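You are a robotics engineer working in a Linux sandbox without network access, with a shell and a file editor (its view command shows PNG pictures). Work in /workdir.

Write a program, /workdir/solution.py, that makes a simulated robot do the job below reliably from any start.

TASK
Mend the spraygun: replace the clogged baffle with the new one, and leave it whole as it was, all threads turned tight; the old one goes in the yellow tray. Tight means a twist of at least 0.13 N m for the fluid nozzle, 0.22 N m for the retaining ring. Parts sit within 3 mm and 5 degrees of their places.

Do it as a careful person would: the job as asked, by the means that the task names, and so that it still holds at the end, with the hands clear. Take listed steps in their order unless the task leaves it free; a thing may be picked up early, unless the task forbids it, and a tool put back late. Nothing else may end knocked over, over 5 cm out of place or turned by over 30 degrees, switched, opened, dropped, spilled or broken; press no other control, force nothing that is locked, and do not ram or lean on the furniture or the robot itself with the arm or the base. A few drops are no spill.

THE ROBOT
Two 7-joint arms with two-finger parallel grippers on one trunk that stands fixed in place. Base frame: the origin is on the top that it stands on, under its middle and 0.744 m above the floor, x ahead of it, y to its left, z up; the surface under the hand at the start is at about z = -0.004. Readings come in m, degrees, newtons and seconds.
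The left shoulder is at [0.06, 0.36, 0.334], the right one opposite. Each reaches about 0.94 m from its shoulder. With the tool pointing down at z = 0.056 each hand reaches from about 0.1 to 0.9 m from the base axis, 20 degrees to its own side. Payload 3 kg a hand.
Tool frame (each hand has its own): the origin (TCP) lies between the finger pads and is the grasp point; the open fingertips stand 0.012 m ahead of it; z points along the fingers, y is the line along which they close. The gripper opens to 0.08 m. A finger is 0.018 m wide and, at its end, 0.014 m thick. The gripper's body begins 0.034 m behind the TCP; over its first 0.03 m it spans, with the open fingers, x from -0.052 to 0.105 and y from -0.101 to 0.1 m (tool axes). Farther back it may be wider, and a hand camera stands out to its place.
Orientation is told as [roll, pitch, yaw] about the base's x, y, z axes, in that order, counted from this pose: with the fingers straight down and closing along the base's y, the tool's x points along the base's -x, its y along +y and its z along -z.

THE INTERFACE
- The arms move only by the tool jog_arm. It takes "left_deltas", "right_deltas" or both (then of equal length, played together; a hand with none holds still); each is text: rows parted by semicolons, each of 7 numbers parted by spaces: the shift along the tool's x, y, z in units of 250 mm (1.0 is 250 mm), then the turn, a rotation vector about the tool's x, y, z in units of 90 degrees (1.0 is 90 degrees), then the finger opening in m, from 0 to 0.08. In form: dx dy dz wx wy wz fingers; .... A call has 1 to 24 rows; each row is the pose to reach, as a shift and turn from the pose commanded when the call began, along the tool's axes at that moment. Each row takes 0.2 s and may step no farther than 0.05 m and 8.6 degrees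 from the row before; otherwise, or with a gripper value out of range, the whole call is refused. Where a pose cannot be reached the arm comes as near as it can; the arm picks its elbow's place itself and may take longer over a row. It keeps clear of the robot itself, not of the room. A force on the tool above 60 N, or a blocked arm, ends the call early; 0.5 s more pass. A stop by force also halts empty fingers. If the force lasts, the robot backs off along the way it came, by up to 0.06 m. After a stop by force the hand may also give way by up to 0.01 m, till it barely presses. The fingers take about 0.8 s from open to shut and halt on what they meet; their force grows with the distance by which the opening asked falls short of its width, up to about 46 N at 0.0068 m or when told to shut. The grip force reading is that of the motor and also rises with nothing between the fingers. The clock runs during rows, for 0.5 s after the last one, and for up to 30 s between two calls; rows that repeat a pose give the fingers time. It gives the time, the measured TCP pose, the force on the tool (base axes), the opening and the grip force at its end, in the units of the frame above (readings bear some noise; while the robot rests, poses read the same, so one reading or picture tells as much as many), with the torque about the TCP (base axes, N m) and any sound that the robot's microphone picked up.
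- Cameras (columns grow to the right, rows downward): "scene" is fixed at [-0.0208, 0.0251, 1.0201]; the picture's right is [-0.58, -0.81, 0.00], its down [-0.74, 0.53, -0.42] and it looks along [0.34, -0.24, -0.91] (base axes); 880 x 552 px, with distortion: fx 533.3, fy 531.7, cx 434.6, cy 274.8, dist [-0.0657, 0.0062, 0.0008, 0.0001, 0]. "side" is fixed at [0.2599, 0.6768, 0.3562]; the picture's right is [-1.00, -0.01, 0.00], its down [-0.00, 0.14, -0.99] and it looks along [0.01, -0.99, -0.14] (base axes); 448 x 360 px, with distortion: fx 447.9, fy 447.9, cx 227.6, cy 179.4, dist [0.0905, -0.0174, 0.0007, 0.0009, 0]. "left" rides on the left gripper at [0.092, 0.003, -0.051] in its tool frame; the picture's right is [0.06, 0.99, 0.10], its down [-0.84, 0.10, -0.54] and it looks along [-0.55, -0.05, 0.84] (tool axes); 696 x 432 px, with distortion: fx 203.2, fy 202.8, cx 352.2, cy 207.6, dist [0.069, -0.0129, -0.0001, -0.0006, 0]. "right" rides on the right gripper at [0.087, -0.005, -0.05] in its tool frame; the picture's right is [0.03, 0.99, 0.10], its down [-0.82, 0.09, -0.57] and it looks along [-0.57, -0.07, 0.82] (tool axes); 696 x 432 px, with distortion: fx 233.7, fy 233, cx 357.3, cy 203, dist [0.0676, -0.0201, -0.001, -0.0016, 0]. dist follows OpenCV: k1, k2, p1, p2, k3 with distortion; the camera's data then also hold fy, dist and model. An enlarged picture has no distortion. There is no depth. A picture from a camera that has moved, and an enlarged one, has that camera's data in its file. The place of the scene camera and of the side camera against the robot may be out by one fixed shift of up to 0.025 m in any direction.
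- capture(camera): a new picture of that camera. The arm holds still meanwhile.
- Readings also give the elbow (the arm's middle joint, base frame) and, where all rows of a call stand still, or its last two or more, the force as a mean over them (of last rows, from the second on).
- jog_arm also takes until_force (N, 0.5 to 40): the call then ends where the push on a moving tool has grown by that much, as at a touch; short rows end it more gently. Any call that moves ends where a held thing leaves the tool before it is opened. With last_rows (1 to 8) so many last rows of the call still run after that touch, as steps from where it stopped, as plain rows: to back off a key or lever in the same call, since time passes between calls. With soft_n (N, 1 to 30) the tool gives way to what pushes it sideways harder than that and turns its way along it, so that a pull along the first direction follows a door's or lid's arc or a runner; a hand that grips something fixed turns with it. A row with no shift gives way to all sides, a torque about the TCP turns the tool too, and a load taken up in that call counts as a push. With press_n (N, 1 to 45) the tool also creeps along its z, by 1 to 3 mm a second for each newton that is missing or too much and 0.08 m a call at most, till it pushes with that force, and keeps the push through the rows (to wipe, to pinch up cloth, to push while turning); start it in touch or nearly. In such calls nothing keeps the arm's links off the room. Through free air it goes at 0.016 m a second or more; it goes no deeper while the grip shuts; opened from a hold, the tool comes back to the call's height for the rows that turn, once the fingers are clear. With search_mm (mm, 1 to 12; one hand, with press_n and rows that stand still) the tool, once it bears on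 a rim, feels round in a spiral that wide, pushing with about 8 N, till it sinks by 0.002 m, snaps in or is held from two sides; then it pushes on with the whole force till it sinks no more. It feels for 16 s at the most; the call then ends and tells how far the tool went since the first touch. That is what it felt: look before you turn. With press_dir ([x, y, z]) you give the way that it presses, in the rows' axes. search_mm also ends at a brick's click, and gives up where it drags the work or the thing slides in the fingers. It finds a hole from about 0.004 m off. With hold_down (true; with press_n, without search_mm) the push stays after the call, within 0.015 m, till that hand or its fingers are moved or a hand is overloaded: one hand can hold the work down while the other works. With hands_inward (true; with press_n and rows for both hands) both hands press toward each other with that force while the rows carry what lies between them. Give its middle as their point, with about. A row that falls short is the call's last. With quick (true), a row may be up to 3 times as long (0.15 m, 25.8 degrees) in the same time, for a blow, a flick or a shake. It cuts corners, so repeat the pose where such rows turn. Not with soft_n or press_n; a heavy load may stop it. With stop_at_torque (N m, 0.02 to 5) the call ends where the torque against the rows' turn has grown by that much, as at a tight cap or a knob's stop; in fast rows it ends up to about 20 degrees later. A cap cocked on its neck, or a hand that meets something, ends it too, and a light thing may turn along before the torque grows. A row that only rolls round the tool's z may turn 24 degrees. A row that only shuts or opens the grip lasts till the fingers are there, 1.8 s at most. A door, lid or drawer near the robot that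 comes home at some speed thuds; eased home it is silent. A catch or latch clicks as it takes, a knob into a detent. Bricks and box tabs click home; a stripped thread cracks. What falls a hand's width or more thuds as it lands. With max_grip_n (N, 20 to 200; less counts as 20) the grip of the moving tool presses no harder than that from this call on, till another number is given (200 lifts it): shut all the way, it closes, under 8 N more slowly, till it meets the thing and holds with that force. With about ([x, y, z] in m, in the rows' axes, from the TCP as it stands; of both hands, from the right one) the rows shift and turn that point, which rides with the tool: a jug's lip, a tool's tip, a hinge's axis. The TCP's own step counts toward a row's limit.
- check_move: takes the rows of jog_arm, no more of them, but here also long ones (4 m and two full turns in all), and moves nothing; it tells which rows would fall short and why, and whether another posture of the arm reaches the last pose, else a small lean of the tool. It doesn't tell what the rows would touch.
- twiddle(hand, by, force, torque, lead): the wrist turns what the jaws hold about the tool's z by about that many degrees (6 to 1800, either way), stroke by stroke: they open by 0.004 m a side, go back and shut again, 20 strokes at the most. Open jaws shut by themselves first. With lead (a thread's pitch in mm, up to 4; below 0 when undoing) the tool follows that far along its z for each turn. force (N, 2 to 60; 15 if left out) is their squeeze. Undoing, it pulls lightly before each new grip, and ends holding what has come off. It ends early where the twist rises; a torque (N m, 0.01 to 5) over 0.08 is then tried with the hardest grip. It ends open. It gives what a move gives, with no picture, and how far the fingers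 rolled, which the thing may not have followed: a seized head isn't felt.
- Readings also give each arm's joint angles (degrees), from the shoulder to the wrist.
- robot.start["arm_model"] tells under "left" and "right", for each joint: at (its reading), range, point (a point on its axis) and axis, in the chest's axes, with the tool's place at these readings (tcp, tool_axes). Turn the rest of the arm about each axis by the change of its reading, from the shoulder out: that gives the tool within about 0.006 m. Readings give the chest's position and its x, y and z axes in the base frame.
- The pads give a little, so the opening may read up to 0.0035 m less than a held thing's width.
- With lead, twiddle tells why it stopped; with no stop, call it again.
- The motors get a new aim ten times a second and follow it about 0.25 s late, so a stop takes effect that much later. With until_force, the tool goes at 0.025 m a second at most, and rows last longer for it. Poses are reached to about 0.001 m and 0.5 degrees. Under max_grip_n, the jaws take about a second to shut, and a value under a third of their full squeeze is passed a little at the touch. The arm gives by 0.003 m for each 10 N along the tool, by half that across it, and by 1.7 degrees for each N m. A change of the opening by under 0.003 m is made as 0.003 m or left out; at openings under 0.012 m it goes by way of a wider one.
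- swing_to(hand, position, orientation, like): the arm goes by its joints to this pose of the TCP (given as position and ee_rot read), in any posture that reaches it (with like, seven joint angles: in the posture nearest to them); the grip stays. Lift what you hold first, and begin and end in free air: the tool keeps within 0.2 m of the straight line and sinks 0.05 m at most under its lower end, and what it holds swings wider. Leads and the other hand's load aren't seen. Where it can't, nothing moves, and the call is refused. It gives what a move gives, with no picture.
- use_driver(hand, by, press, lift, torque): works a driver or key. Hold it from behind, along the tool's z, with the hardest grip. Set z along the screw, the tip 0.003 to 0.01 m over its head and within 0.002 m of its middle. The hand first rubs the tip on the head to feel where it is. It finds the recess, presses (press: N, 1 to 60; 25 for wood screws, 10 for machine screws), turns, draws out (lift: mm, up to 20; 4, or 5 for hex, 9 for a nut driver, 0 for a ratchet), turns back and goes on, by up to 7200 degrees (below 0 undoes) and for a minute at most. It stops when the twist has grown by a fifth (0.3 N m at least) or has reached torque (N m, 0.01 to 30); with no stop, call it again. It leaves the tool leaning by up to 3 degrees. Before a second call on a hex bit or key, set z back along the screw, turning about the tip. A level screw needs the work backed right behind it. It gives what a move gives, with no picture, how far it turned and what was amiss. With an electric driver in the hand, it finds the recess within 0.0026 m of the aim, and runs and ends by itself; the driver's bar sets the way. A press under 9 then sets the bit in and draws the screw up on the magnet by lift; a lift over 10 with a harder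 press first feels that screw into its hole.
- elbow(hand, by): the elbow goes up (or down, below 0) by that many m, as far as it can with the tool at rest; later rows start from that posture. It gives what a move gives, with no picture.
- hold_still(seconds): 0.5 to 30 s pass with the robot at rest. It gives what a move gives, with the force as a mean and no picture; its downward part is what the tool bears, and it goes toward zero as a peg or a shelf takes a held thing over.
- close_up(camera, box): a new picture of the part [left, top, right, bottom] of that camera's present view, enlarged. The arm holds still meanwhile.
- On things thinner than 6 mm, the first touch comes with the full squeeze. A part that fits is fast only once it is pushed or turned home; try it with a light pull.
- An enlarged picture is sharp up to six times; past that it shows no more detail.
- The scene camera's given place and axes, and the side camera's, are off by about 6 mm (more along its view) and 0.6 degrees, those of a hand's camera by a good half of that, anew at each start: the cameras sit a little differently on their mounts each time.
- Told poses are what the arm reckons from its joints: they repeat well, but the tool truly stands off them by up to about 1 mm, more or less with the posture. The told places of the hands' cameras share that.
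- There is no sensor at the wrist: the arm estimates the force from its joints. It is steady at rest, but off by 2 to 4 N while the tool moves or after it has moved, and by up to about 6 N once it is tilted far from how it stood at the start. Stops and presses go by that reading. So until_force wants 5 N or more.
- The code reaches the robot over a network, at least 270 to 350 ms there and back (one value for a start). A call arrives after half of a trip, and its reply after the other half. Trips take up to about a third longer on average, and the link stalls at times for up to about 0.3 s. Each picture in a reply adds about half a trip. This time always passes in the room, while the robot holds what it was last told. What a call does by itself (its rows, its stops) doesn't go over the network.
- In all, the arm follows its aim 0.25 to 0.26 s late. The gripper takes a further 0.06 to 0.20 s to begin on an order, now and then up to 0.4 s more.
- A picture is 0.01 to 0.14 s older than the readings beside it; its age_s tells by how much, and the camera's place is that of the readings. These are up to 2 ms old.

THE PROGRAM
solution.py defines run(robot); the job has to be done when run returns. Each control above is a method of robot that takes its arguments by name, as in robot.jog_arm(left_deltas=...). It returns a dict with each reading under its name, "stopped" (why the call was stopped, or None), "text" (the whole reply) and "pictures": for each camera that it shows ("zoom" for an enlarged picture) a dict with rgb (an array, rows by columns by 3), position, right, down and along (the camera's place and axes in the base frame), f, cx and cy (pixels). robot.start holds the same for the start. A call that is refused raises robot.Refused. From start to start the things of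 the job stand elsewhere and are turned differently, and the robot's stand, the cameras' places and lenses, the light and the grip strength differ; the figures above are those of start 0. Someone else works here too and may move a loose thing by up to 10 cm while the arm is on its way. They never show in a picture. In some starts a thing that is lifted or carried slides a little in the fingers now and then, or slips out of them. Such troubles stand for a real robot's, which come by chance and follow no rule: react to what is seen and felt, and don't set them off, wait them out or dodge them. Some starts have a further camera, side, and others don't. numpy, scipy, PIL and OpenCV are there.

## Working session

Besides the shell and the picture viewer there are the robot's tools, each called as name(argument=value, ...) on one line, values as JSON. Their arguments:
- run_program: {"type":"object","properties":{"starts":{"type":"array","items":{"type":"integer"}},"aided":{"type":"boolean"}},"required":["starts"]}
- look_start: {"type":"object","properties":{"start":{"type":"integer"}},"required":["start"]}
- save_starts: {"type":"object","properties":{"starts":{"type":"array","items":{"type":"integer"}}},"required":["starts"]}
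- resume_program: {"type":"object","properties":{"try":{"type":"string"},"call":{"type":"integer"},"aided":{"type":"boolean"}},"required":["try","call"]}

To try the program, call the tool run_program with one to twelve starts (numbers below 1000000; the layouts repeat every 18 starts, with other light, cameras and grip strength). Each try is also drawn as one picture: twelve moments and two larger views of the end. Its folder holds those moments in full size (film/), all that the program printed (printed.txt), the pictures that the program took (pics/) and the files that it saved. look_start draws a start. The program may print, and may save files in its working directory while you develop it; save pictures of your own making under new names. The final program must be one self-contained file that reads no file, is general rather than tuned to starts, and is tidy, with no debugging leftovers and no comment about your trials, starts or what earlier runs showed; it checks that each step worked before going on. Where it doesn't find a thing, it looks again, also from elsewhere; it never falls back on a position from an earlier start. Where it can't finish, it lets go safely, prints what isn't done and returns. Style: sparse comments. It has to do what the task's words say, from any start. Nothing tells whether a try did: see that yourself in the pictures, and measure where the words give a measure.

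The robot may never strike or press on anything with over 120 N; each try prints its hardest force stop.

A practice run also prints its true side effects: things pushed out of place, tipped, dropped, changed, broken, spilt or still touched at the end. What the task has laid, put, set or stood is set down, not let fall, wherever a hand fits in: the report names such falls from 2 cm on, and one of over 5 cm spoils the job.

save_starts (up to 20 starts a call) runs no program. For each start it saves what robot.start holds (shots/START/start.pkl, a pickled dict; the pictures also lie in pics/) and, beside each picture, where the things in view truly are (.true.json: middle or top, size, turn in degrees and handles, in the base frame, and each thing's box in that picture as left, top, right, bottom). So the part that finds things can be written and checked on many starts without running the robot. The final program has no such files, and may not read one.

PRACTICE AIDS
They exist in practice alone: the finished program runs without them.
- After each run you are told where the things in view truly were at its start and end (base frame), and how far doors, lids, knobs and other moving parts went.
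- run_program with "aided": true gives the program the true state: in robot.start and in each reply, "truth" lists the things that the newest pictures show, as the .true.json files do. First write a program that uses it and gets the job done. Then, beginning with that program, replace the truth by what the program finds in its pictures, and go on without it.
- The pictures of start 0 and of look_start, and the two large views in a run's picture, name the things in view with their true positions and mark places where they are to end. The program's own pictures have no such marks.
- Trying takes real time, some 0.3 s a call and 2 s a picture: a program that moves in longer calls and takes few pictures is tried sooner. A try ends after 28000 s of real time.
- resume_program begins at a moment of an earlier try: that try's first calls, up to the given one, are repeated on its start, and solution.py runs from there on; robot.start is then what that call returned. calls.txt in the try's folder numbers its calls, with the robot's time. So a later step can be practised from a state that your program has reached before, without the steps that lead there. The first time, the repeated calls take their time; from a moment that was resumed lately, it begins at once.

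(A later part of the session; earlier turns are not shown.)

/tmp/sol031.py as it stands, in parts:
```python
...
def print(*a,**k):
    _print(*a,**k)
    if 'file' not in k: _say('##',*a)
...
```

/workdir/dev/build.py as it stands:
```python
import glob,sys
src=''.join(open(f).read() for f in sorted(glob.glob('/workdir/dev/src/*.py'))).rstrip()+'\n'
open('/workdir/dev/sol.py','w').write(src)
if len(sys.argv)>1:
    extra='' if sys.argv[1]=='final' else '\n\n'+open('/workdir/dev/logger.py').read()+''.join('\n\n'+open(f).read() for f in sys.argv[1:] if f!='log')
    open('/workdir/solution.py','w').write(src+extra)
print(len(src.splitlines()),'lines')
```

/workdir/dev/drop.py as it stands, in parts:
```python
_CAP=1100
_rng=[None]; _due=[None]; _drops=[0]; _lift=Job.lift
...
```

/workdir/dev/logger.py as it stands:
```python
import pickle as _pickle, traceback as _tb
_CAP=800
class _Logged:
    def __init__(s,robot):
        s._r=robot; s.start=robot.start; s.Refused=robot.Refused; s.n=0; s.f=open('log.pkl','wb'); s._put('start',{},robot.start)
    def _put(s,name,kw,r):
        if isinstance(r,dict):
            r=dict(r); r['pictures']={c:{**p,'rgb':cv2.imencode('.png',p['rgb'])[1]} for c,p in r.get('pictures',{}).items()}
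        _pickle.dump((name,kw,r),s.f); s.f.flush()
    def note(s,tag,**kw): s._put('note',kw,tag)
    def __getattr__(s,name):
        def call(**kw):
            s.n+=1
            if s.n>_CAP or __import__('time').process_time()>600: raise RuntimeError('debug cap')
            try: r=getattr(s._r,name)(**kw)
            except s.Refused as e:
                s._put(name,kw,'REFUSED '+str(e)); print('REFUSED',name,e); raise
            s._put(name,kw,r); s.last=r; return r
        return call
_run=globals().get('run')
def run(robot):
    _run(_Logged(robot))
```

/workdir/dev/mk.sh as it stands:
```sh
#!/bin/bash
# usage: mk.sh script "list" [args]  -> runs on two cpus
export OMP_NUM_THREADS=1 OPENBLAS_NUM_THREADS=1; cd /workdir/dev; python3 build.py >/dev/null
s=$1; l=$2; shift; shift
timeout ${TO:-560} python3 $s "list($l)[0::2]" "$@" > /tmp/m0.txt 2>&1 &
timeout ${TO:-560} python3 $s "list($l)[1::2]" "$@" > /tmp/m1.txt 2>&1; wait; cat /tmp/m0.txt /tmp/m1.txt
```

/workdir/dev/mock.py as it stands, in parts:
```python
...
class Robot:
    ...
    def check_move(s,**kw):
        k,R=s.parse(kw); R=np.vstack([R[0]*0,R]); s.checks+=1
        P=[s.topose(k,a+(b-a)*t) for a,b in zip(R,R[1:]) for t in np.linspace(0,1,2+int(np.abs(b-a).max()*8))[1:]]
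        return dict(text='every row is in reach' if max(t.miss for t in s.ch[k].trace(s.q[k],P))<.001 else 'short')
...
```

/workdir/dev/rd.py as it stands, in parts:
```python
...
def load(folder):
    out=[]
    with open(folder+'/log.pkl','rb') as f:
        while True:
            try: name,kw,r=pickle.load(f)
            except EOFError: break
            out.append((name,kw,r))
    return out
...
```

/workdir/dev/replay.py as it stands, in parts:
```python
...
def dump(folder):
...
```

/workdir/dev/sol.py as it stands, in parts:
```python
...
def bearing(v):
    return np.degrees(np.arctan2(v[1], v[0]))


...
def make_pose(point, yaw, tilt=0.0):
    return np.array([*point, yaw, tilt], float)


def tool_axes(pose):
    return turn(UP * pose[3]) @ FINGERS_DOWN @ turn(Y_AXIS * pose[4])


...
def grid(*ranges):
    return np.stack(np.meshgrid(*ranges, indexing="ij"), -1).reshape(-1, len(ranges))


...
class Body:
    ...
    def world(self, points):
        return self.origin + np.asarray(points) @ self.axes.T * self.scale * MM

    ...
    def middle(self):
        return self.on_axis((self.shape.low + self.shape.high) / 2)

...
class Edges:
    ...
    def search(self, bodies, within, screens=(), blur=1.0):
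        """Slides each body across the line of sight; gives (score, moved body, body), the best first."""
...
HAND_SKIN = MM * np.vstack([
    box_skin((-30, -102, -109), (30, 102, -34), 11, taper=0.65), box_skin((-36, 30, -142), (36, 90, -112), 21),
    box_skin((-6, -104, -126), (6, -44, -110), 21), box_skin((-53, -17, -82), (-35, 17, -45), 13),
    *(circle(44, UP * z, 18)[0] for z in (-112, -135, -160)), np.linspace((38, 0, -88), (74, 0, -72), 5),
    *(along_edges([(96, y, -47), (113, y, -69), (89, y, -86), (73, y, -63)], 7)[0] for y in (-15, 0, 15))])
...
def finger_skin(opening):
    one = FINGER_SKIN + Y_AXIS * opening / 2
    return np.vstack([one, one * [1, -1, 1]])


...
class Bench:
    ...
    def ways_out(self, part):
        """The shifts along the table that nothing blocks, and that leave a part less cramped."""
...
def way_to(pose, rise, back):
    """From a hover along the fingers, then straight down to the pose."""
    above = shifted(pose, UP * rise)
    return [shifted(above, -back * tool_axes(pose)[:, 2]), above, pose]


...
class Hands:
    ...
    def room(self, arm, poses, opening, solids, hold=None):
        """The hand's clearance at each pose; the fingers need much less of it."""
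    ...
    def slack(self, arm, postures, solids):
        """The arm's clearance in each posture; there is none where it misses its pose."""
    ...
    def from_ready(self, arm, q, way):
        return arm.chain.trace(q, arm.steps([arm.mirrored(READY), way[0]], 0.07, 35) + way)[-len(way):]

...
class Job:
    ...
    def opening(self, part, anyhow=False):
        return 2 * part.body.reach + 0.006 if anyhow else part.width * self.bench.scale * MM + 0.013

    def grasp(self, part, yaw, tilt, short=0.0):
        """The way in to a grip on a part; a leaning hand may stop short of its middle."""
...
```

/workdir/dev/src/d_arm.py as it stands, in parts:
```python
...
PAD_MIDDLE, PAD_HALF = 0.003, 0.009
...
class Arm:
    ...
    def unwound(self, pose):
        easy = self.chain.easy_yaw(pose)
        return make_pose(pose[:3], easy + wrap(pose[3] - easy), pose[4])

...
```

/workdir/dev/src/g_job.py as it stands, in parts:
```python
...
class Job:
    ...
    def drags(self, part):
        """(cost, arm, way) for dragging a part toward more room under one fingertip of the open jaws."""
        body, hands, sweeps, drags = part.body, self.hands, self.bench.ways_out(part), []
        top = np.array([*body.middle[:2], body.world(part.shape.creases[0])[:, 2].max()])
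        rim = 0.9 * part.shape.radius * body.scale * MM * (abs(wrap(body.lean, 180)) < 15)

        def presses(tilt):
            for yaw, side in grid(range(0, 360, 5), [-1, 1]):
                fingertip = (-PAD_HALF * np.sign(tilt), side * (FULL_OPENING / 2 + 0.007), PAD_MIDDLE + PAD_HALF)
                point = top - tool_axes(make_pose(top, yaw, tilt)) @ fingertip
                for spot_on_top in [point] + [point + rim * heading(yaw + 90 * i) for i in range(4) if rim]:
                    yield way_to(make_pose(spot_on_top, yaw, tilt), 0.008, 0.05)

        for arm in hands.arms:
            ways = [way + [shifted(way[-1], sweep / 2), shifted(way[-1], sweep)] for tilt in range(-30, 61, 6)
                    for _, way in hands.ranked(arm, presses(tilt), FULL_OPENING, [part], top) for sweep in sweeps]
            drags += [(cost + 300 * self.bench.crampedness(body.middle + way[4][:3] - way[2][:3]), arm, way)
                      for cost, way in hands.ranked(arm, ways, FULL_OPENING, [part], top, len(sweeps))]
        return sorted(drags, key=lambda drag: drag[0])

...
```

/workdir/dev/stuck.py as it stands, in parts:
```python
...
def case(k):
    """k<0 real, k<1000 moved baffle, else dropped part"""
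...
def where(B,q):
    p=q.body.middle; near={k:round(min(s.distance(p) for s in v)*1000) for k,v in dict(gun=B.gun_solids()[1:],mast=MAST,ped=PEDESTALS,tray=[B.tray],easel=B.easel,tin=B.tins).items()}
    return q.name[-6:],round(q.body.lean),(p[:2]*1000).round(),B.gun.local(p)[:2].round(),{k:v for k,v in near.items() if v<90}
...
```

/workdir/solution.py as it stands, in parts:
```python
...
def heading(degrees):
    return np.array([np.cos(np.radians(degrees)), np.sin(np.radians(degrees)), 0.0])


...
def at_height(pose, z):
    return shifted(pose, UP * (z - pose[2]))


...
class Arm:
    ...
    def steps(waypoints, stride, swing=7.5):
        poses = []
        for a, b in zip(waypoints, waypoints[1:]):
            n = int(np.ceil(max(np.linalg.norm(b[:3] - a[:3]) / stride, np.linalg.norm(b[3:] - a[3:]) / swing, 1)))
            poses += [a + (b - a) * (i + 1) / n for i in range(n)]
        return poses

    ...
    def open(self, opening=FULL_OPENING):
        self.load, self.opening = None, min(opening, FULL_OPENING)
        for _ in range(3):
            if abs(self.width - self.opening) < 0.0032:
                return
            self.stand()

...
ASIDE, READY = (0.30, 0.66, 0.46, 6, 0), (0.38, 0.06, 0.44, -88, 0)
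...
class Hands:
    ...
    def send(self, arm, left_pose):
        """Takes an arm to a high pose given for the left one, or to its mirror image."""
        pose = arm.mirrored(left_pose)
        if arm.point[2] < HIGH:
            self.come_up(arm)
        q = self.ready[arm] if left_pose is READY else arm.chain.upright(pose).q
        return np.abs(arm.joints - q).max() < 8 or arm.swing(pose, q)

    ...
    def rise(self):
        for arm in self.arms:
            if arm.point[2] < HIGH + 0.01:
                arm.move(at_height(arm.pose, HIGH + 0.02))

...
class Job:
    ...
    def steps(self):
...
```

```bash
cd /workdir/dev && cat > /tmp/t41.py <<'E'
import sys; sys.path.insert(0,'/workdir/dev')
import stuck; from stuck import *
np.set_printoptions(precision=1,suppress=True,linewidth=200)
for c in eval(sys.argv[1]):
  R,J,B,q=case(c); H=J.hands
  print(c,where(B,q))
  solids=B.solids([q]); arm=H.arms[int(q.body.middle[1]>0)]
  A=grid(range(0,360,5),range(-40,81,6))
  for short in (0,.008):
    ways=[J.grasp(q,y,t,short) for y,t in A]
    r=H.room(arm,np.vstack(ways),J.opening(q,True),solids).reshape(len(ways),-1)
    for name,v in (('all',r.min(1)),('last',r[:,2])):
        i=np.argsort(-v)[:3]; print(' ',short,name,[(*A[k].tolist(),round(v[k]*1000)) for k in i])
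  top=np.array([*q.body.middle[:2],q.body.world(q.shape.creases[0])[:,2].max()])
  for op in (.08,0):
    res=[]
    for side in (-1,1):
      ways=[]
      for y,t in A:
        f=(-PAD_HALF*np.sign(t),side*(op/2+.007),.012); p=top-tool_axes(make_pose(top,y,t))@f
        ways.append(way_to(make_pose(p,y,t),.008,.05))
      r=H.room(arm,np.vstack(ways),op,solids).reshape(len(ways),-1)
      res+=[(round(r[i].min()*1000),round(r[i,2]*1000),side,A[i].tolist(),[round(H.slack(a,H.from_ready(a,H.ready[a],[a.unwound(p) for p in ways[i]]),solids).min()*1000) for a in H.arms]) for i in np.argsort(-r.min(1))[:2]]
    print('  press',op,sorted(res,reverse=True)[:4])
  print(' ',[(round(bearing(s)),round(np.linalg.norm(s)*1000)) for s in B.ways_out(q)])
E
./mk.sh /tmp/t41.py "[-6,-4,1219,81]"
```

```text
-6 ('ir cap', 95, array([ 98., 270.]), array([-253., -187.]), {'ped': 22})
  0 all [(295, 56, -13), (290, 56, -13), (300, 56, -14)]
  0 last [(295, 56, -13), (290, 56, -13), (300, 56, -14)]
  0.008 all [(295, 56, -5), (290, 56, -5), (285, 56, -6)]
  0.008 last [(295, 56, -5), (290, 56, -5), (285, 56, -6)]
  press 0.08 [(-13, -11, 1, [295, 80], [12, -124]), (-13, -11, -1, [295, 80], [-30, -47]), (-14, -11, 1, [290, 80], [6, -485]), (-14, -11, -1, [290, 80], [-6, -60])]
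  press 0 [(-13, -11, 1, [295, 80], [15, -305]), (-13, -11, -1, [295, 80], [8, -56]), (-14, -11, 1, [290, 80], [15, -322]), (-14, -11, -1, [290, 80], [15, -53])]
  [(0, 60), (15, 60), (30, 60), (-135, 60), (-120, 60), (-105, 60), (-90, 60), (-75, 60), (-60, 60), (-45, 60), (-30, 60), (-15, 60)]
1219 ('ir cap', 95, array([ 57., -69.]), array([ -1., -69.]), {'gun': 64, 'mast': 34})
  0 all [(260, 50, -2), (260, 44, -2), (260, 38, -4)]
  0 last [(260, 50, -2), (260, 44, -2), (260, 38, -4)]
  0.008 all [(255, 44, 10), (75, -34, 7), (260, 44, 5)]
  0.008 last [(255, 50, 10), (255, 44, 10), (260, 50, 9)]
  press 0.08 [(20, 20, -1, [95, -40], [-75, -41]), (20, 20, -1, [90, -40], [-65, -35]), (16, 16, 1, [285, 38], [-42, -69]), (15, 15, 1, [270, 44], [-48, -47])]
  press 0 [(11, 11, 1, [255, 44], [-34, -48]), (9, 9, 1, [250, 44], [-23, -40]), (9, 9, -1, [250, 44], [-31, -25]), (8, 8, -1, [75, -40], [-59, -39])]
  [(180, 30), (-165, 60), (-150, 60), (-135, 60), (-120, 60), (-105, 60), (-90, 60), (-75, 60), (-60, 60), (-45, 60), (-30, 60)]
-4 ('nozzle', 95, array([  98., -281.]), array([-180.,  -35.]), {'ped': 12})
  0 all [(240, -40, -18), (235, -40, -18), (245, -40, -18)]
  0 last [(240, -40, -18), (235, -40, -18), (245, -40, -18)]
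  0.008 all [(55, 56, -11), (60, 56, -11), (65, 56, -12)]
  0.008 last [(55, 56, -11), (60, 56, -11), (65, 56, -11)]
  press 0.08 [(-7, 0, 1, [70, 68], [-33, 38]), (-7, 0, 1, [65, 68], [-41, 38]), (-10, -9, -1, [70, 62], [-31, -32]), (-10, -10, -1, [70, 68], [-25, -33])]
  press 0 [(-7, 0, 1, [50, 68], [38, 38]), (-7, -1, -1, [45, 68], [38, 38]), (-7, -4, 1, [55, 68], [-49, 38]), (-8, -8, -1, [50, 68], [38, 38])]
  [(0, 60), (15, 60), (30, 60), (45, 60), (60, 60), (75, 60), (90, 60), (105, 60), (120, 60), (135, 60), (-30, 60), (-15, 60)]
81 ('baffle', 0, array([ 78., -19.]), array([ 110., -117.]), {'mast': 25, 'tray': 89})
  0 all [(165, -34, -8), (355, 38, -8), (25, 38, -8)]
  0 last [(160, -34, -7), (165, -34, -7), (165, -22, -8)]
  0.008 all [(35, 26, -6), (110, -34, -7), (290, 44, -7)]
  0.008 last [(40, 26, -4), (165, -28, -4), (110, -34, -5)]
  press 0.08 [(10, 11, -1, [160, -34], [44, 44]), (9, 9, -1, [155, -34], [43, 43]), (5, 5, 1, [345, 32], [41, 41]), (5, 5, 1, [340, 38], [50, 51])]
  press 0 [(2, 2, 1, [280, 50], [-21, -121]), (1, 1, 1, [285, 50], [-9, -65]), (-1, 0, -1, [25, 38], [-2, -2]), (-1, -1, -1, [35, 38], [-3, -3])]
  [(0, 60), (15, 60), (30, 60), (45, 60), (60, 60), (75, 60), (90, 60), (105, 60), (-135, 60), (-120, 60), (-105, 60), (-90, 60), (-75, 60), (-60, 60), (-45, 60), (-30, 60), (-15, 60)]
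```

```bash
cd /workdir/dev && cat probe.py; cat ../runs/036_*/printed.txt | cut -c1-220 | head -30; cat t_dragsim.py; cat build.py; awk '/def can_follow/,/def follow/' src/d_arm.py
```

```text
def run(robot):
    J=Job(robot); H=J.hands; arm=H.arms[0]; H.rise(); H.send(H.arms[1],ASIDE); H.send(arm,READY); arm.open(0.04)
    out=[]
    c=np.array([0.06,-0.36,0.012])
    for az in (50,80,105):
        for side,tilt in ((0,0),(0,-10),(0,-18),(0,-26),(180,30),(180,40),(180,48)):
            for dy in (-20,0,20):
                yaw=az+180+side+dy
                P=[arm.unwound(make_pose(c+heading(az)*r,yaw,tilt)) for r in np.arange(0.185,0.084,-0.005)]
                P=[make_pose(p[:3],*P[0][3:]) for p in P]
                pre=arm.steps([arm.pose,at_height(P[0],0.2)],1.0,80)
                rows=(pre+P)[:24]
                try: t=robot.check_move(**arm.rows(rows))['text']
                except robot.Refused as e: t='REFUSED '+str(e)
                out.append((az,tilt,dy,len(pre),rows,t))
    _pickle.dump(out,open('probe.pkl','wb'))
_CAP=900
def run(robot):
    robot=_R[0]=_Logged(robot); J=Job(robot); B=J.bench; S=J.steps()
    def tr(q):
        robot.capture(camera=J.hands.working.side)
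        t=[t for t in robot.last['truth'] if t['name']==q.name]
        if not t:
            robot.capture(camera='scene'); t=[t for t in robot.last['truth'] if t['name']==q.name]
        return t[0] if t else None
    def study(q,n=2):
        for _ in range(n):
            try:
                J.eyes.locate(q); a=q.body
                J.drag(q); b=q.body; arm=J.hands.working; pose=arm.pose
                J.eyes.locate(q); c=q.body
                print('DRAG',q.name,'lean %.0f->%.0f'%(a.lean,c.lean),'yaw %.0f tilt %.0f'%tuple(pose[3:]),'meant',(b.middle-a.middle)[:2]*1000,'got',(c.middle-a.middle)[:2]*1000,'call',robot.n)
            except J.troubles as t: J.recover(t)
    S[0][1](); S[1][1](); study(B.new); S[2][1](); study(B.ring); S[3][1](); study(B.cap)
    class Side(OnItsSide):
        pass
    J.bring(B.nozzle,OnItsSide(J.eyes,B.nozzle,0)); study(B.nozzle)
import glob,sys
src=''.join(open(f).read() for f in sorted(glob.glob('/workdir/dev/src/*.py'))).rstrip()+'\n'
open('/workdir/dev/sol.py','w').write(src)
if len(sys.argv)>1:
    extra='' if sys.argv[1]=='final' else '\n\n'+open('/workdir/dev/logger.py').read()+''.join('\n\n'+open(f).read() for f in sys.argv[1:] if f!='log')
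    open('/workdir/solution.py','w').write(src+extra)
print(len(src.splitlines()),'lines')
    def can_follow(self, waypoints):
        """Asks the robot whether a way is in reach and clear of its own body."""
        poses = self.steps([self.pose, *waypoints], 1.0, 80)
        try:
            return "every row is in reach" in self.robot.check_move(**self.rows(poses[:24]))["text"]
        except self.robot.Refused:
            return False

    def swing(self, pose, q):
        """Goes by the joints from one high pose to another; tells whether it could."""
        angles = Rotation.from_matrix(tool_axes(pose) @ FINGERS_DOWN).as_euler("xyz", degrees=True)
        try:
            reply = self.robot.swing_to(hand=self.side, position=pose[:3].tolist(), orientation=angles.tolist(),
                                        like=q.tolist())
        except self.robot.Refused:
            return False
        self.aim_point, self.aim_axes = pose[:3], tool_axes(pose)
        return not self.take_in(reply, 0.0)

    def twiddle(self, **order):
        self.load = None
        reply = self.robot.twiddle(hand=self.side, **order)
        self.take_in(reply, 1.0)
        self.opening = 0.0 if self.read("grip_force") > 5 else min(self.width, FULL_OPENING)
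        return abs(float(reply.get("fingers rolled", 0.0))), reply["stopped"] or ""
```

```bash
cd /workdir && cat > dev/probe2.py <<'E'
def run(robot):
    J=Job(robot); H=J.hands; arm=H.arms[0]; H.rise(); H.send(H.arms[1],ASIDE); H.send(arm,READY); arm.open(0.04)
    out=[]
    for cy,azs in ((-.36,(66,90)),(.36,(-40,-66))):
      for z in (0.012,0.035):
        c=np.array([0.06,cy,z])
        for az in azs:
          for side,tilt in ((0,-26),(0,-36),(180,36),(180,48),(180,56),(180,68)):
                yaw=az+180+side
                P=[arm.unwound(make_pose(c+heading(az)*r,yaw,tilt)) for r in np.arange(0.17,0.069,-0.005)]
                P=[make_pose(p[:3],*P[0][3:]) for p in P]
                pre=arm.steps([arm.pose,at_height(P[0],0.2)],1.0,80)
                rows=(pre+P)[:24]
                try: t=robot.check_move(**arm.rows(rows))['text']
                except robot.Refused as e: t='REFUSED '+str(e)
                out.append((az,tilt,z,len(pre),rows,t))
    _pickle.dump(out,open('probe.pkl','wb'))
E
python3 dev/build.py dev/probe2.py
```

```text
2345 lines
```

run_program(starts=[0], aided=true)

```text
start 0: the program ran to its end; ended at 24 s after 52 calls; force stops 0; side effects: none; picture: runs/049_start0/film.png
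truly, at the start (base frame, m): baffle middle [0.107, -0.232, 0.002], turned -63.0 degrees; air cap middle [0.299, 0.026, 0.159], turned -87.0 degrees; retaining ring middle [0.299, 0.026, 0.138], turned -87.0 degrees; yellow tray top [0.174, -0.162, 0.0], turned 98.0 degrees; leaflet middle [0.584, -0.147, 0.135], turned -100.0 degrees
truly, at the end (base frame, m): baffle middle [0.107, -0.232, 0.002], turned -63.0 degrees; air cap middle [0.299, 0.026, 0.159], turned -87.0 degrees; retaining ring middle [0.299, 0.026, 0.138], turned -87.0 degrees; yellow tray top [0.174, -0.162, 0.0], turned 98.0 degrees
```

```bash
cd /workdir && python3 dev/build.py final; cat > /tmp/t45.py <<'E'
import sys,pickle,re; sys.path.insert(0,'/workdir/dev')
from sol import *
O=pickle.load(open('runs/049_start0/probe.pkl','rb')); print(O[3][-1][:500])
for az,tilt,z,n,rows,t in O:
    m=re.search(r'rows? (\d+)',t)
    k=int(m[1])-2 if m else len(rows)-1
    if k<n: print(az,tilt,z,'early',k,t[t.find('('):][:70]); continue
    p=rows[k]; c=np.array([.06,.36*np.sign(p[1])]); A=tool_axes(p)
    def near(S,low):
        W=p[:3]+S@A.T; W=W[W[:,2]>low]; 
        if not len(W): return '-'
        d=np.linalg.norm(W[:,:2]-c,axis=1); return '%d@%d'%(d.min()*1000,W[d.argmin(),2]*1000)
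    print(az,tilt,z,'r %d'%round(np.linalg.norm(p[:2]-c)*1000),'hand',near(HAND_SKIN,-1),'fing',near(finger_skin(.04),-1),near(finger_skin(.04),.04),t[t.find('('):][:60] if m else 'ALL')
E
python3 /tmp/t45.py
```

```text
2345 lines
left hand would fall short: row 13, 14, 15, 16, 17, 18, 19, 20, 21, 22, 23, 24 (row 13: the arm would meet the robot's body; short by 0.007 m and 0.0 degrees; no clear posture reaches the last pose from here)
66 -26 0.012 r 130 hand 102@75 fing 118@5 135@41 (row 11: the arm would meet the robot's body; short by 0.007
66 -36 0.012 r 120 hand 103@79 fing 107@7 131@41 (row 13: the arm would meet the robot's body; short by 0.005
66 36 0.012 early 1 (row 3: joint 7 at its end (1 is at the shoulder); short by 0.07 m and
66 48 0.012 r 130 hand 101@118 fing 116@10 150@42 (row 13: the arm would meet the robot's body; short by 0.007
66 56 0.012 r 115 hand 101@121 fing 101@12 140@40 (row 16: the arm would meet the robot's body; short by 0.007
66 68 0.012 early 1 (row 3: joint 1, 2 at its end (1 is at the shoulder); short by 0.018 m
90 -26 0.012 early -1 (row 1: the arm would meet the robot's body; short by 0.047 m and 3.0 
90 -36 0.012 early -1 (row 1: the arm would meet the robot's body; short by 0.034 m and 3.0 
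90 36 0.012 r 150 hand 99@130 fing 137@7 160@41 (row 9: the arm would meet the robot's body; short by 0.006 
90 48 0.012 r 130 hand 101@118 fing 116@10 150@42 (row 13: the arm would meet the robot's body; short by 0.006
90 56 0.012 early 2 (row 4: joint 5 at its end (1 is at the shoulder); short by 0.07 m and
90 68 0.012 early 1 (row 3: joint 5 at its end (1 is at the shoulder); short by 0.007 m an
66 -26 0.035 r 130 hand 102@98 fing 118@28 125@43 (row 11: the arm would meet the robot's body; short by 0.006
66 -36 0.035 r 120 hand 103@102 fing 107@30 114@40 (row 13: the arm would meet the other arm; short by 0.005 m 
66 36 0.035 early 1 (row 3: joint 7 at its end (1 is at the shoulder); short by 0.07 m and
66 48 0.035 r 130 hand 101@141 fing 116@33 126@42 (row 13: the arm would meet the robot's body; short by 0.007
66 56 0.035 r 120 hand 106@144 fing 106@35 113@40 (row 15: the arm would meet the robot's body; short by 0.003
66 68 0.035 early 1 (row 3: joint 1, 2 at its end (1 is at the shoulder); short by 0.018 m
90 -26 0.035 early -1 (row 1: the arm would meet the robot's body; short by 0.047 m and 3.0 
90 -36 0.035 early -1 (row 1: the arm would meet the robot's body; short by 0.034 m and 3.0 
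90 36 0.035 r 150 hand 99@153 fing 137@30 144@40 (row 9: the arm would meet the robot's body; short by 0.006 
90 48 0.035 r 130 hand 101@141 fing 116@33 126@42 (row 13: the arm would meet the robot's body; short by 0.006
90 56 0.035 early 2 (row 4: joint 5 at its end (1 is at the shoulder); short by 0.047 m an
90 68 0.035 early 1 (row 3: joint 5 at its end (1 is at the shoulder); short by 0.007 m an
-40 -26 0.012 early 1 (row 3: the arm would meet the robot's body; short by 0.141 m and 0.0 
-40 -36 0.012 r 120 hand 103@79 fing 107@7 131@41 (row 14: joint 4, 7 at its end (1 is at the shoulder); short
-40 36 0.012 r 155 hand 104@130 fing 142@7 165@41 (row 6: the arm would meet the robot's body; short by 0.004 
-40 48 0.012 r 130 hand 101@118 fing 116@10 150@42 (row 11: the arm would meet the robot's body; short by 0.007
-40 56 0.012 r 120 hand 106@121 fing 106@12 145@40 (row 13: the arm would meet the robot's body; short by 0.003
-40 68 0.012 r 95 hand 104@121 fing 82@15 - (row 19: the arm would meet the robot's body; short by 0.005
-66 -26 0.012 early 2 (row 4: the arm would meet the robot's body; short by 0.141 m and 0.0 
-66 -36 0.012 r 120 hand 103@79 fing 107@7 131@41 (row 15: joint 4, 7 at its end (1 is at the shoulder); short
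-66 36 0.012 r 155 hand 104@130 fing 142@7 165@41 (row 6: the arm would meet the robot's body; short by 0.003 
-66 48 0.012 r 130 hand 101@118 fing 116@10 150@42 (row 11: the arm would meet the robot's body; short by 0.007
-66 56 0.012 r 115 hand 101@121 fing 101@12 140@40 (row 14: the arm would meet the robot's body; short by 0.007
-66 68 0.012 r 95 hand 104@121 fing 82@15 - (row 18: the arm would meet the robot's body; short by 0.005
-40 -26 0.035 early 1 (row 3: the arm would meet the robot's body; short by 0.117 m and 0.0 
-40 -36 0.035 r 130 hand 113@102 fing 117@30 124@40 (row 12: joint 4, 7 at its end (1 is at the shoulder); short
-40 36 0.035 r 155 hand 104@153 fing 142@30 149@40 (row 6: the arm would meet the robot's body; short by 0.004 
-40 48 0.035 r 130 hand 101@141 fing 116@33 126@42 (row 11: the arm would meet the robot's body; short by 0.007
-40 56 0.035 r 120 hand 106@144 fing 106@35 113@40 (row 13: the arm would meet the robot's body; short by 0.004
-40 68 0.035 r 120 hand 129@144 fing 107@38 111@40 (row 14: the arm would meet the robot's body; short by 0.003
-66 -26 0.035 early 2 (row 4: the arm would meet the robot's body; short by 0.117 m and 0.0 
-66 -36 0.035 r 130 hand 113@102 fing 117@30 124@40 (row 13: joint 4, 7 at its end (1 is at the shoulder); short
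-66 36 0.035 r 155 hand 104@153 fing 142@30 149@40 (row 6: the arm would meet the robot's body; short by 0.003 
-66 48 0.035 r 130 hand 101@141 fing 116@33 126@42 (row 11: the arm would meet the robot's body; short by 0.007
-66 56 0.035 r 120 hand 106@144 fing 106@35 113@40 (row 13: the arm would meet the robot's body; short by 0.003
-66 68 0.035 r 120 hand 129@144 fing 107@38 111@40 (row 13: the arm would meet the robot's body; short by 0.003
```

```bash
cd /workdir/dev && sed -i 's/for tilt in range(-30, 61, 6)/for tilt in range(-34, 63, 6)/' src/g_job.py; ./mk.sh stuck.py "[-5,81,153,1203]" rake; sed -i 's/_SALT=0/_SALT=7/; s/_CAP=1100/_CAP=1000/' drop.py; cd .. && python3 dev/build.py dev/debug.py dev/drop.py
```

```text
-5 STUCK baffle 0 [330. -82.] [ 3. 33.] {'gun': 25, 'easel': 53} 43s
153 STUCK baffle 0 [93. -6.] [  97. -103.] {'gun': 80, 'mast': 38} 40s
freed 0
81 ok 60@-14/44 37s
1203 STUCK g ring 0 [100.   3.] [  5. -61.] {'gun': 55, 'mast': 45} 47s
freed 1
2345 lines
```

run_program(starts=[54,55,56,57,58,60,61,62,63,64,65,66], aided=true)

```text
start 54: the program ran to its end; ended at 921 s after 357 calls; force stops 0; side effects: none; picture: runs/050_start54/film.png
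truly, at the start (base frame, m): baffle middle [0.107, -0.232, 0.002], turned -63.0 degrees; air cap middle [0.299, 0.026, 0.159], turned -87.0 degrees; retaining ring middle [0.299, 0.026, 0.138], turned -87.0 degrees; yellow tray top [0.174, -0.162, 0.0], turned 98.0 degrees; leaflet middle [0.584, -0.147, 0.135], turned -100.0 degrees
truly, at the end (base frame, m): baffle middle [0.255, 0.147, 0.002], turned 64.0 degrees; air cap middle [0.414, 0.302, 0.012], turned -42.0 degrees; fluid nozzle middle [0.401, 0.195, 0.016], turned 175.0 degrees; retaining ring middle [0.495, 0.222, 0.008], turned 139.0 degrees; clogged baffle middle [0.191, -0.014, 0.009], turned 30.0 degrees; yellow tray top [0.202, 0.019, 0.003], turned 136.0 degrees
done: find the gun
done: find the new baffle
done: take the retaining ring off
done: take the air cap off
done: take the fluid nozzle out
done: put the clogged baffle in the tray
the new baffle slipped out of the fingers; trying again
the new baffle did not go into its place; trying again
the new baffle did not go into its place; trying again
the place for the new baffle has changed; trying again
the new baffle did not go into its place; trying again
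the new baffle did not go into its place; trying again
the place for the new baffle has changed; trying again
the new baffle did not go into its place; trying again
the new baffle did not go into its place; trying again
the new baffle did not go into its place; trying again
stopped: the new baffle could not be brought to its place
not done: fit the new baffle; fit and tighten the fluid nozzle; fit the air cap; fit and tighten the retaining ring; see that the clogged baffle is in the tray
the new baffle slipped out of the fingers; trying again

start 55: the program ran to its end; ended at 954 s after 275 calls; force stops 0; side effects: none; picture: runs/050_start55/film.png
truly, at the start (base frame, m): baffle middle [0.157, -0.158, 0.006], turned 72.0 degrees; air cap middle [0.116, 0.044, 0.18], turned -51.0 degrees; retaining ring middle [0.116, 0.044, 0.156], turned -51.0 degrees; yellow tray top [0.305, -0.237, 0.004], turned -52.0 degrees; leaflet middle [0.497, 0.028, 0.134], turned -65.0 degrees
truly, at the end (base frame, m): baffle middle [0.052, 0.038, 0.006], turned 38.0 degrees; air cap middle [0.264, 0.08, 0.017], turned 24.0 degrees; fluid nozzle middle [0.307, -0.239, 0.022], turned 145.0 degrees; retaining ring middle [0.34, -0.073, 0.022], turned -77.0 degrees; clogged baffle middle [0.307, -0.238, 0.009], turned -21.0 degrees; yellow tray top [0.305, -0.237, 0.004], turned -52.0 degrees
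done: find the gun
done: find the new baffle
the retaining ring slipped out of the fingers; trying again
no good grip was found on the retaining ring; trying again
done: take the retaining ring off
done: take the air cap off
done: take the fluid nozzle out
done: put the clogged baffle in the tray
the new baffle slipped out of the fingers; trying again
no good grip was found on the new baffle; trying again
no good grip was found on the new baffle; trying again
no good grip was found on the new baffle; trying again
no good grip was found on the new baffle; trying again
no good grip was found on the new baffle; trying again
no good grip was found on the new baffle; trying again
no good grip was found on the new baffle; trying again
no good grip was found on the new baffle; trying again
stopped: the new baffle could not be brought to its place
not done: fit the new baffle; fit and tighten the fluid nozzle; fit the air cap; fit and tighten the retaining ring; see that the clogged baffle is in the tray

start 56: the program ran to its end; ended at 1307 s after 415 calls; force stops 0; side effects: none; picture: runs/050_start56/film.png
truly, at the start (base frame, m): baffle middle [0.309, -0.017, -0.001], turned -147.0 degrees; air cap middle [0.266, -0.05, 0.157], turned -86.0 degrees; retaining ring middle [0.266, -0.05, 0.136], turned -86.0 degrees; yellow tray top [0.132, -0.123, -0.002], turned -18.0 degrees; leaflet middle [0.578, -0.272, 0.134], turned -75.0 degrees; cleaner tin middle [0.59, 0.316, 0.06], turned -50.0 degrees
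truly, at the end (base frame, m): baffle middle [0.265, -0.05, 0.136], turned 123.0 degrees; air cap middle [0.262, -0.013, 0.007], turned -90.0 degrees; fluid nozzle middle [0.266, -0.05, 0.148], turned -135.0 degrees; retaining ring middle [0.462, 0.083, 0.006], turned -56.0 degrees; clogged baffle middle [0.131, -0.126, 0.003], turned 1.0 degrees; yellow tray top [0.132, -0.123, -0.002], turned -18.0 degrees
done: find the gun
done: find the new baffle
done: take the retaining ring off
the air cap slipped out of the fingers; trying again
the air cap slipped out of the fingers; trying again
no good grip was found on the air cap; trying again
no good grip was found on the air cap; trying again
no good grip was found on the air cap; trying again
done: take the air cap off
done: take the fluid nozzle out
the clogged baffle slipped out of the fingers; trying again
no good grip was found on the clogged baffle; trying again
the clogged baffle slipped out of the fingers; trying again
the clogged baffle slipped out of the fingers; trying again
no good grip was found on the clogged baffle; trying again
done: put the clogged baffle in the tray
done: fit the new baffle
done: fit and tighten the fluid nozzle
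no good grip was found on the air cap; trying again
no good grip was found on the air cap; trying again
no good grip was found on the air cap; trying again
no good grip was found on the air cap; trying again
no good grip was found on the air cap; trying again
no good grip was found on the air cap; trying again
no good grip was found on the air cap; trying again
no good grip was found on the air cap; trying again
no good grip was found on the air cap; trying again
stopped: the air cap could not be brought to its place
not done: fit the air cap; fit and tighten the retaining ring; see that the clogged baffle is in the tray

start 57: the program ran to its end; ended at 825 s after 243 calls; force stops 0; side effects: none; picture: runs/050_start57/film.png
truly, at the start (base frame, m): baffle middle [0.077, -0.154, 0.003], turned 100.0 degrees; air cap middle [0.258, 0.016, 0.162], turned -92.0 degrees; retaining ring middle [0.258, 0.016, 0.141], turned -92.0 degrees; yellow tray top [0.257, -0.326, 0.002], turned -84.0 degrees; leaflet middle [0.534, -0.023, 0.121], turned -106.0 degrees
truly, at the end (base frame, m): baffle middle [0.258, 0.017, 0.141], turned 117.0 degrees; air cap middle [0.372, 0.068, 0.014], turned -16.0 degrees; fluid nozzle middle [0.272, 0.057, 0.009], turned -93.0 degrees; retaining ring middle [0.406, 0.276, 0.01], turned 134.0 degrees; clogged baffle middle [0.254, -0.322, 0.007], turned 28.0 degrees; yellow tray top [0.257, -0.326, 0.002], turned -84.0 degrees
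done: find the gun
done: find the new baffle
done: take the retaining ring off
the air cap slipped out of the fingers; trying again
done: take the air cap off
the fluid nozzle slipped out of the fingers; trying again
no good grip was found on the fluid nozzle; trying again
no good grip was found on the fluid nozzle; trying again
no good grip was found on the fluid nozzle; trying again
no good grip was found on the fluid nozzle; trying again
done: take the fluid nozzle out
done: put the clogged baffle in the tray
done: fit the new baffle
no good grip was found on the fluid nozzle; trying again
no good grip was found on the fluid nozzle; trying again
no good grip was found on the fluid nozzle; trying again
no good grip was found on the fluid nozzle; trying again
no good grip was found on the fluid nozzle; trying again
no good grip was found on the fluid nozzle; trying again
no good grip was found on the fluid nozzle; trying again
no good grip was found on the fluid nozzle; trying again
no good grip was found on the fluid nozzle; trying again
stopped: the fluid nozzle could not be brought to its place
not done: fit and tighten the fluid nozzle; fit the air cap; fit and tighten the retaining ring; see that the clogged baffle is in the tray

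start 58: the program ran to its end; ended at 1246 s after 441 calls; force stops 0; side effects: none; picture: runs/050_start58/film.png
truly, at the start (base frame, m): baffle middle [0.345, -0.158, -0.004], turned 55.0 degrees; air cap middle [0.192, -0.081, 0.163], turned -50.0 degrees; retaining ring middle [0.192, -0.081, 0.141], turned -50.0 degrees; yellow tray top [0.463, -0.295, -0.006], turned -40.0 degrees; leaflet middle [0.486, 0.066, 0.129], turned -44.0 degrees
truly, at the end (base frame, m): baffle middle [0.193, -0.081, 0.141], turned 110.0 degrees; air cap middle [0.192, -0.081, 0.163], turned -51.0 degrees; fluid nozzle middle [0.192, -0.081, 0.153], turned -147.0 degrees; retaining ring middle [0.192, -0.081, 0.141], turned 64.0 degrees; clogged baffle middle [0.459, -0.298, -0.001], turned -65.0 degrees; yellow tray top [0.463, -0.295, -0.006], turned -40.0 degrees; cleaner tin middle [0.219, 0.492, 0.057], turned -43.0 degrees
done: find the gun
done: find the new baffle
the retaining ring slipped out of the fingers; trying again
done: take the retaining ring off
done: take the air cap off
the fluid nozzle slipped out of the fingers; trying again
no good grip was found on the fluid nozzle; trying again
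done: take the fluid nozzle out
done: put the clogged baffle in the tray
done: fit the new baffle
the fluid nozzle slipped out of the fingers; trying again
the fluid nozzle slipped out of the fingers; trying again
done: fit and tighten the fluid nozzle
done: fit the air cap
done: fit and tighten the retaining ring
done: see that the clogged baffle is in the tray

start 60: the program ran to its end; ended at 1235 s after 449 calls; force stops 0; side effects: none; picture: runs/050_start60/film.png
truly, at the start (base frame, m): baffle middle [0.217, -0.03, -0.003], turned 50.0 degrees; air cap middle [0.161, -0.031, 0.17], turned 130.0 degrees; retaining ring middle [0.161, -0.031, 0.147], turned 130.0 degrees; yellow tray top [0.156, 0.221, -0.004], turned -50.0 degrees
truly, at the end (base frame, m): baffle middle [0.162, -0.031, 0.148], turned 152.0 degrees; air cap middle [0.161, -0.031, 0.17], turned 130.0 degrees; fluid nozzle middle [0.161, -0.031, 0.16], turned 107.0 degrees; retaining ring middle [0.161, -0.031, 0.147], turned -177.0 degrees; clogged baffle middle [0.16, 0.218, 0.001], turned 115.0 degrees; yellow tray top [0.156, 0.221, -0.004], turned -50.0 degrees
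done: find the gun
done: find the new baffle
done: take the retaining ring off
done: take the air cap off
the new baffle slipped out of the fingers; trying again
the fluid nozzle slipped out of the fingers; trying again
done: take the fluid nozzle out
done: put the clogged baffle in the tray
the new baffle slipped out of the fingers; trying again
done: fit the new baffle
done: fit and tighten the fluid nozzle
done: fit the air cap
done: fit and tighten the retaining ring
done: see that the clogged baffle is in the tray

start 61: the program ran to its end; ended at 1257 s after 435 calls; force stops 0; side effects: none; picture: runs/050_start61/film.png
truly, at the start (base frame, m): baffle middle [0.164, -0.258, 0.002], turned -6.0 degrees; air cap middle [0.249, -0.012, 0.176], turned -86.0 degrees; retaining ring middle [0.249, -0.012, 0.153], turned -86.0 degrees; yellow tray top [0.054, -0.161, 0.0], turned -164.0 degrees; leaflet middle [0.536, -0.016, 0.13], turned -76.0 degrees
truly, at the end (base frame, m): baffle middle [0.249, -0.012, 0.153], turned -27.0 degrees; air cap middle [0.18, 0.018, 0.01], turned 165.0 degrees; fluid nozzle middle [0.249, -0.012, 0.165], turned -25.0 degrees; retaining ring middle [0.381, -0.217, 0.009], turned -102.0 degrees; clogged baffle middle [0.057, -0.165, 0.006], turned 140.0 degrees; yellow tray top [0.053, -0.162, 0.0], turned -164.0 degrees
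done: find the gun
done: find the new baffle
the retaining ring slipped out of the fingers; trying again
done: take the retaining ring off
done: take the air cap off
done: take the fluid nozzle out
done: put the clogged baffle in the tray
done: fit the new baffle
the fluid nozzle slipped out of the fingers; trying again
the fluid nozzle slipped out of the fingers; trying again
done: fit and tighten the fluid nozzle
the air cap slipped out of the fingers; trying again
no good grip was found on the air cap; trying again
no good grip was found on the air cap; trying again
no way was found to set the air cap down; trying again
no way was found to set the air cap down; trying again
no way was found to set the air cap down; trying again
no way was found to set the air cap down; trying again
no way was found to set the air cap down; trying again
no way was found to set the air cap down; trying again
no way was found to set the air cap down; trying again
stopped: the air cap could not be brought to its place
not done: fit the air cap; fit and tighten the retaining ring; see that the clogged baffle is in the tray
no way was found to set the air cap down; trying again
no way was found to set the air cap down; trying again

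start 62: the program crashed; ended at 2161 s after 1000 calls; force stops 0; side effects: gun ring on the floor; picture: runs/050_start62/film.png
truly, at the start (base frame, m): baffle middle [0.289, -0.394, -0.002], turned -169.0 degrees; air cap middle [0.291, -0.095, 0.17], turned -90.0 degrees; retaining ring middle [0.291, -0.095, 0.147], turned -90.0 degrees; yellow tray top [0.114, -0.161, -0.004], turned 5.0 degrees; leaflet middle [0.477, -0.216, 0.123], turned -84.0 degrees
truly, at the end (base frame, m): baffle middle [0.291, -0.094, 0.147], turned -21.0 degrees; air cap middle [0.292, -0.095, 0.17], turned -90.0 degrees; retaining ring middle [0.269, 1.633, -0.735], turned 67.0 degrees; clogged baffle middle [0.111, -0.161, 0.002], turned -89.0 degrees; yellow tray top [0.114, -0.161, -0.004], turned 5.0 degrees
done: find the gun
done: find the new baffle
done: take the retaining ring off
done: take the air cap off
done: take the fluid nozzle out
done: put the clogged baffle in the tray
done: fit the new baffle
the fluid nozzle slipped out of the fingers; trying again
no good grip was found on the fluid nozzle; trying again
done: fit and tighten the fluid nozzle
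done: fit the air cap
the retaining ring slipped out of the fingers; trying again
the retaining ring slipped out of the fingers; trying again
the retaining ring was not found; trying again
the retaining ring was not found; trying again
the retaining ring was not found; trying again
the retaining ring was not found; trying again
the retaining ring was not found; trying again
Traceback (most recent call last):
  File "solution.py", line 2417, in run
    _R[0]=_Logged(robot); _run(_R[0]); _say('cpu',_time.process_time())
                          ~~~~^^^^^^^
  File "solution.py", line 2340, in run
    steps[0][1]()
    ~~~~~~~~~~~^^
  File "solution.py", line 2315, in <lambda>
    ("fit and tighten the retaining ring", lambda: self.fit(bench.ring)),
                                                   ~~~~~~~~^^^^^^^^^^^^
  File "solution.py", line 2276, in fit
    self.bring(part, OnGun(self.eyes, part))
    ~~~~~~~~~~^^^^^^^^^^^^^^^^^^^^^^^^^^^^^^
  File "solution.py", line 2190, in bring
    self.eyes.locate(part)
    ~~~~~~~~~~~~~~~~^^^^^^
  File "solution.py", line 1709, in locate
    views = self.survey(lookout)
  File "solution.py", line 1507, in survey
    self.hands.send(arm, lookout)
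    ~~~~~~~~~~~~~~~^^^^^^^^^^^^^^
  File "solution.py", line 1403, in send
    return np.abs(arm.joints - q).max() < 8 or arm.swing(pose, q)
                                               ~~~~~~~~~^^^^^^^^^
  File "solution.py", line 951, in swing
    reply = self.robot.swing_to(hand=self.side, position=pose[:3].tolist(), orientation=angles.tolist(),
  File "solution.py", line 2361, in call
    if s.n>_CAP or __import__('time').process_time()>600: raise RuntimeError('debug cap')
                                                          ^^^^^^^^^^^^^^^^^^^^^^^^^^^^^^^
RuntimeError: debug cap

start 63: the program ran to its end; ended at 802 s after 360 calls; force stops 9, the hardest at 138 N; side effects: gun ring on the floor; picture: runs/050_start63/film.png
truly, at the start (base frame, m): baffle middle [0.133, -0.043, -0.005], turned -151.0 degrees; air cap middle [0.199, 0.091, 0.155], turned -91.0 degrees; retaining ring middle [0.199, 0.091, 0.134], turned -91.0 degrees; yellow tray top [0.077, -0.167, -0.006], turned 23.0 degrees; cleaner tin middle [0.541, 0.517, 0.055], turned -99.0 degrees; leaflet middle [0.393, -0.173, 0.117], turned -84.0 degrees
truly, at the end (base frame, m): baffle middle [0.133, -0.043, -0.005], turned -151.0 degrees; air cap middle [0.199, 0.091, 0.155], turned -91.0 degrees; retaining ring middle [4.311, 1.045, -0.729], turned -21.0 degrees; clogged baffle middle [0.199, 0.091, 0.135], turned -91.0 degrees; yellow tray top [0.077, -0.167, -0.006], turned 23.0 degrees
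done: find the gun
done: find the new baffle
the retaining ring slipped out of the fingers; trying again
the left arm was stopped: stopped in row 23 (left hand): the force on the tool passed its limit at 125 N (the readings are from after the stop); the commanded pose is now the measured one; trying again
the left arm was stopped: stopped in row 24 (left hand): the force on the tool passed its limit at 133 N (the readings are from after the stop); the commanded pose is now the measured one; trying again
the left arm was stopped: stopped in row 24 (left hand): the force on the tool passed its limit at 127 N (the readings are from after the stop); the commanded pose is now the measured one; trying again
the left arm was stopped: stopped in row 24 (left hand): the force on the tool passed its limit at 99 N (the readings are from after the stop); the commanded pose is now the measured one; trying again
the left arm was stopped: stopped in row 24 (left hand): the force on the tool passed its limit at 120 N (the readings are from after the stop); the commanded pose is now the measured one; trying again
the left arm was stopped: stopped in row 24 (left hand): the force on the tool passed its limit at 110 N (the readings are from after the stop); the commanded pose is now the measured one; trying again
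the left arm was stopped: stopped in row 24 (left hand): the force on the tool passed its limit at 138 N (the readings are from after the stop); the commanded pose is now the measured one; trying again
the left arm was stopped: stopped in row 24 (left hand): the force on the tool passed its limit at 134 N (the readings are from after the stop); the commanded pose is now the measured one; trying again
the left arm was stopped: stopped in row 24 (left hand): the force on the tool passed its limit at 86 N (the readings are from after the stop); the commanded pose is now the measured one; trying again
stopped: the retaining ring could not be brought to its place
not done: take the retaining ring off; take the air cap off; take the fluid nozzle out; put the clogged baffle in the tray; fit the new baffle; fit and tighten the fluid nozzle; fit the air cap; fit and tighten the retaining ring; see that the clogged baffle is in the tray

start 64: the program ran to its end; ended at 1204 s after 418 calls; force stops 0; side effects: none; picture: runs/050_start64/film.png
truly, at the start (base frame, m): baffle middle [0.179, -0.077, -0.002], turned -51.0 degrees; air cap middle [0.078, -0.092, 0.16], turned 85.0 degrees; retaining ring middle [0.078, -0.092, 0.138], turned 85.0 degrees; yellow tray top [0.184, 0.132, -0.004], turned -58.0 degrees
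truly, at the end (base frame, m): baffle middle [0.18, -0.076, -0.002], turned -52.0 degrees; air cap middle [0.258, -0.041, 0.008], turned 85.0 degrees; fluid nozzle middle [0.344, -0.085, 0.006], turned 15.0 degrees; retaining ring middle [0.294, -0.177, 0.013], turned -15.0 degrees; clogged baffle middle [0.299, -0.016, 0.002], turned -143.0 degrees; yellow tray top [0.336, -0.037, -0.004], turned 105.0 degrees
done: find the gun
done: find the new baffle
the retaining ring slipped out of the fingers; trying again
done: take the retaining ring off
done: take the air cap off
the fluid nozzle slipped out of the fingers; trying again
done: take the fluid nozzle out
done: put the clogged baffle in the tray
the fluid nozzle slipped out of the fingers; trying again
the fluid nozzle slipped out of the fingers; trying again
no good grip was found on the fluid nozzle; trying again
no good grip was found on the fluid nozzle; trying again
the fluid nozzle did not go into its place; trying again
the place for the fluid nozzle has changed; trying again
the place for the fluid nozzle has changed; trying again
the place for the fluid nozzle has changed; trying again
the place for the fluid nozzle has changed; trying again
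the place for the fluid nozzle has changed; trying again
stopped: the fluid nozzle could not be brought to its place
not done: fit the new baffle; fit and tighten the fluid nozzle; fit the air cap; fit and tighten the retaining ring; see that the clogged baffle is in the tray
the place for the fluid nozzle has changed; trying again
the place for the fluid nozzle has changed; trying again

start 65: the program ran to its end; ended at 1136 s after 431 calls; force stops 0; side effects: none; picture: runs/050_start65/film.png
truly, at the start (base frame, m): baffle middle [0.406, 0.048, -0.003], turned -52.0 degrees; air cap middle [0.378, -0.164, 0.172], turned 92.0 degrees; fluid nozzle middle [0.378, -0.164, 0.162], turned 32.0 degrees; retaining ring middle [0.378, -0.164, 0.149], turned 92.0 degrees; yellow tray top [0.481, 0.145, -0.004], turned 170.0 degrees; yellow tray middle [0.481, 0.145, 0.004], turned 170.0 degrees
truly, at the end (base frame, m): baffle middle [0.378, -0.164, 0.149], turned 164.0 degrees; air cap middle [0.378, -0.165, 0.172], turned 92.0 degrees; retaining ring middle [0.378, -0.164, 0.149], turned 109.0 degrees; clogged baffle middle [0.48, 0.147, 0.001], turned 80.0 degrees; yellow tray top [0.481, 0.145, -0.004], turned 170.0 degrees
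done: find the gun
done: find the new baffle
the retaining ring slipped out of the fingers; trying again
done: take the retaining ring off
done: take the air cap off
the fluid nozzle slipped out of the fingers; trying again
the fluid nozzle slipped out of the fingers; trying again
done: take the fluid nozzle out
done: put the clogged baffle in the tray
done: fit the new baffle
done: fit and tighten the fluid nozzle
the air cap has been moved; trying again
the air cap slipped out of the fingers; trying again
done: fit the air cap
done: fit and tighten the retaining ring
done: see that the clogged baffle is in the tray

start 66: the program ran to its end; ended at 1195 s after 415 calls; force stops 0; side effects: none; picture: runs/050_start66/film.png
truly, at the start (base frame, m): baffle middle [0.31, -0.06, 0.003], turned -169.0 degrees; air cap middle [0.136, -0.025, 0.169], turned -50.0 degrees; retaining ring middle [0.136, -0.025, 0.147], turned -50.0 degrees; yellow tray top [0.038, -0.165, 0.001], turned -99.0 degrees; leaflet middle [0.412, 0.073, 0.137], turned -53.0 degrees
truly, at the end (base frame, m): baffle middle [0.136, -0.025, 0.147], turned 178.0 degrees; air cap middle [0.136, -0.025, 0.169], turned -51.0 degrees; retaining ring middle [0.136, -0.025, 0.147], turned -174.0 degrees; clogged baffle middle [0.039, -0.166, 0.007], turned 70.0 degrees; yellow tray top [0.039, -0.165, 0.001], turned -99.0 degrees
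done: find the gun
done: find the new baffle
done: take the retaining ring off
the air cap slipped out of the fingers; trying again
the air cap slipped out of the fingers; trying again
done: take the air cap off
done: take the fluid nozzle out
done: put the clogged baffle in the tray
the new baffle slipped out of the fingers; trying again
done: fit the new baffle
done: fit and tighten the fluid nozzle
done: fit the air cap
done: fit and tighten the retaining ring
done: see that the clogged baffle is in the tray
```

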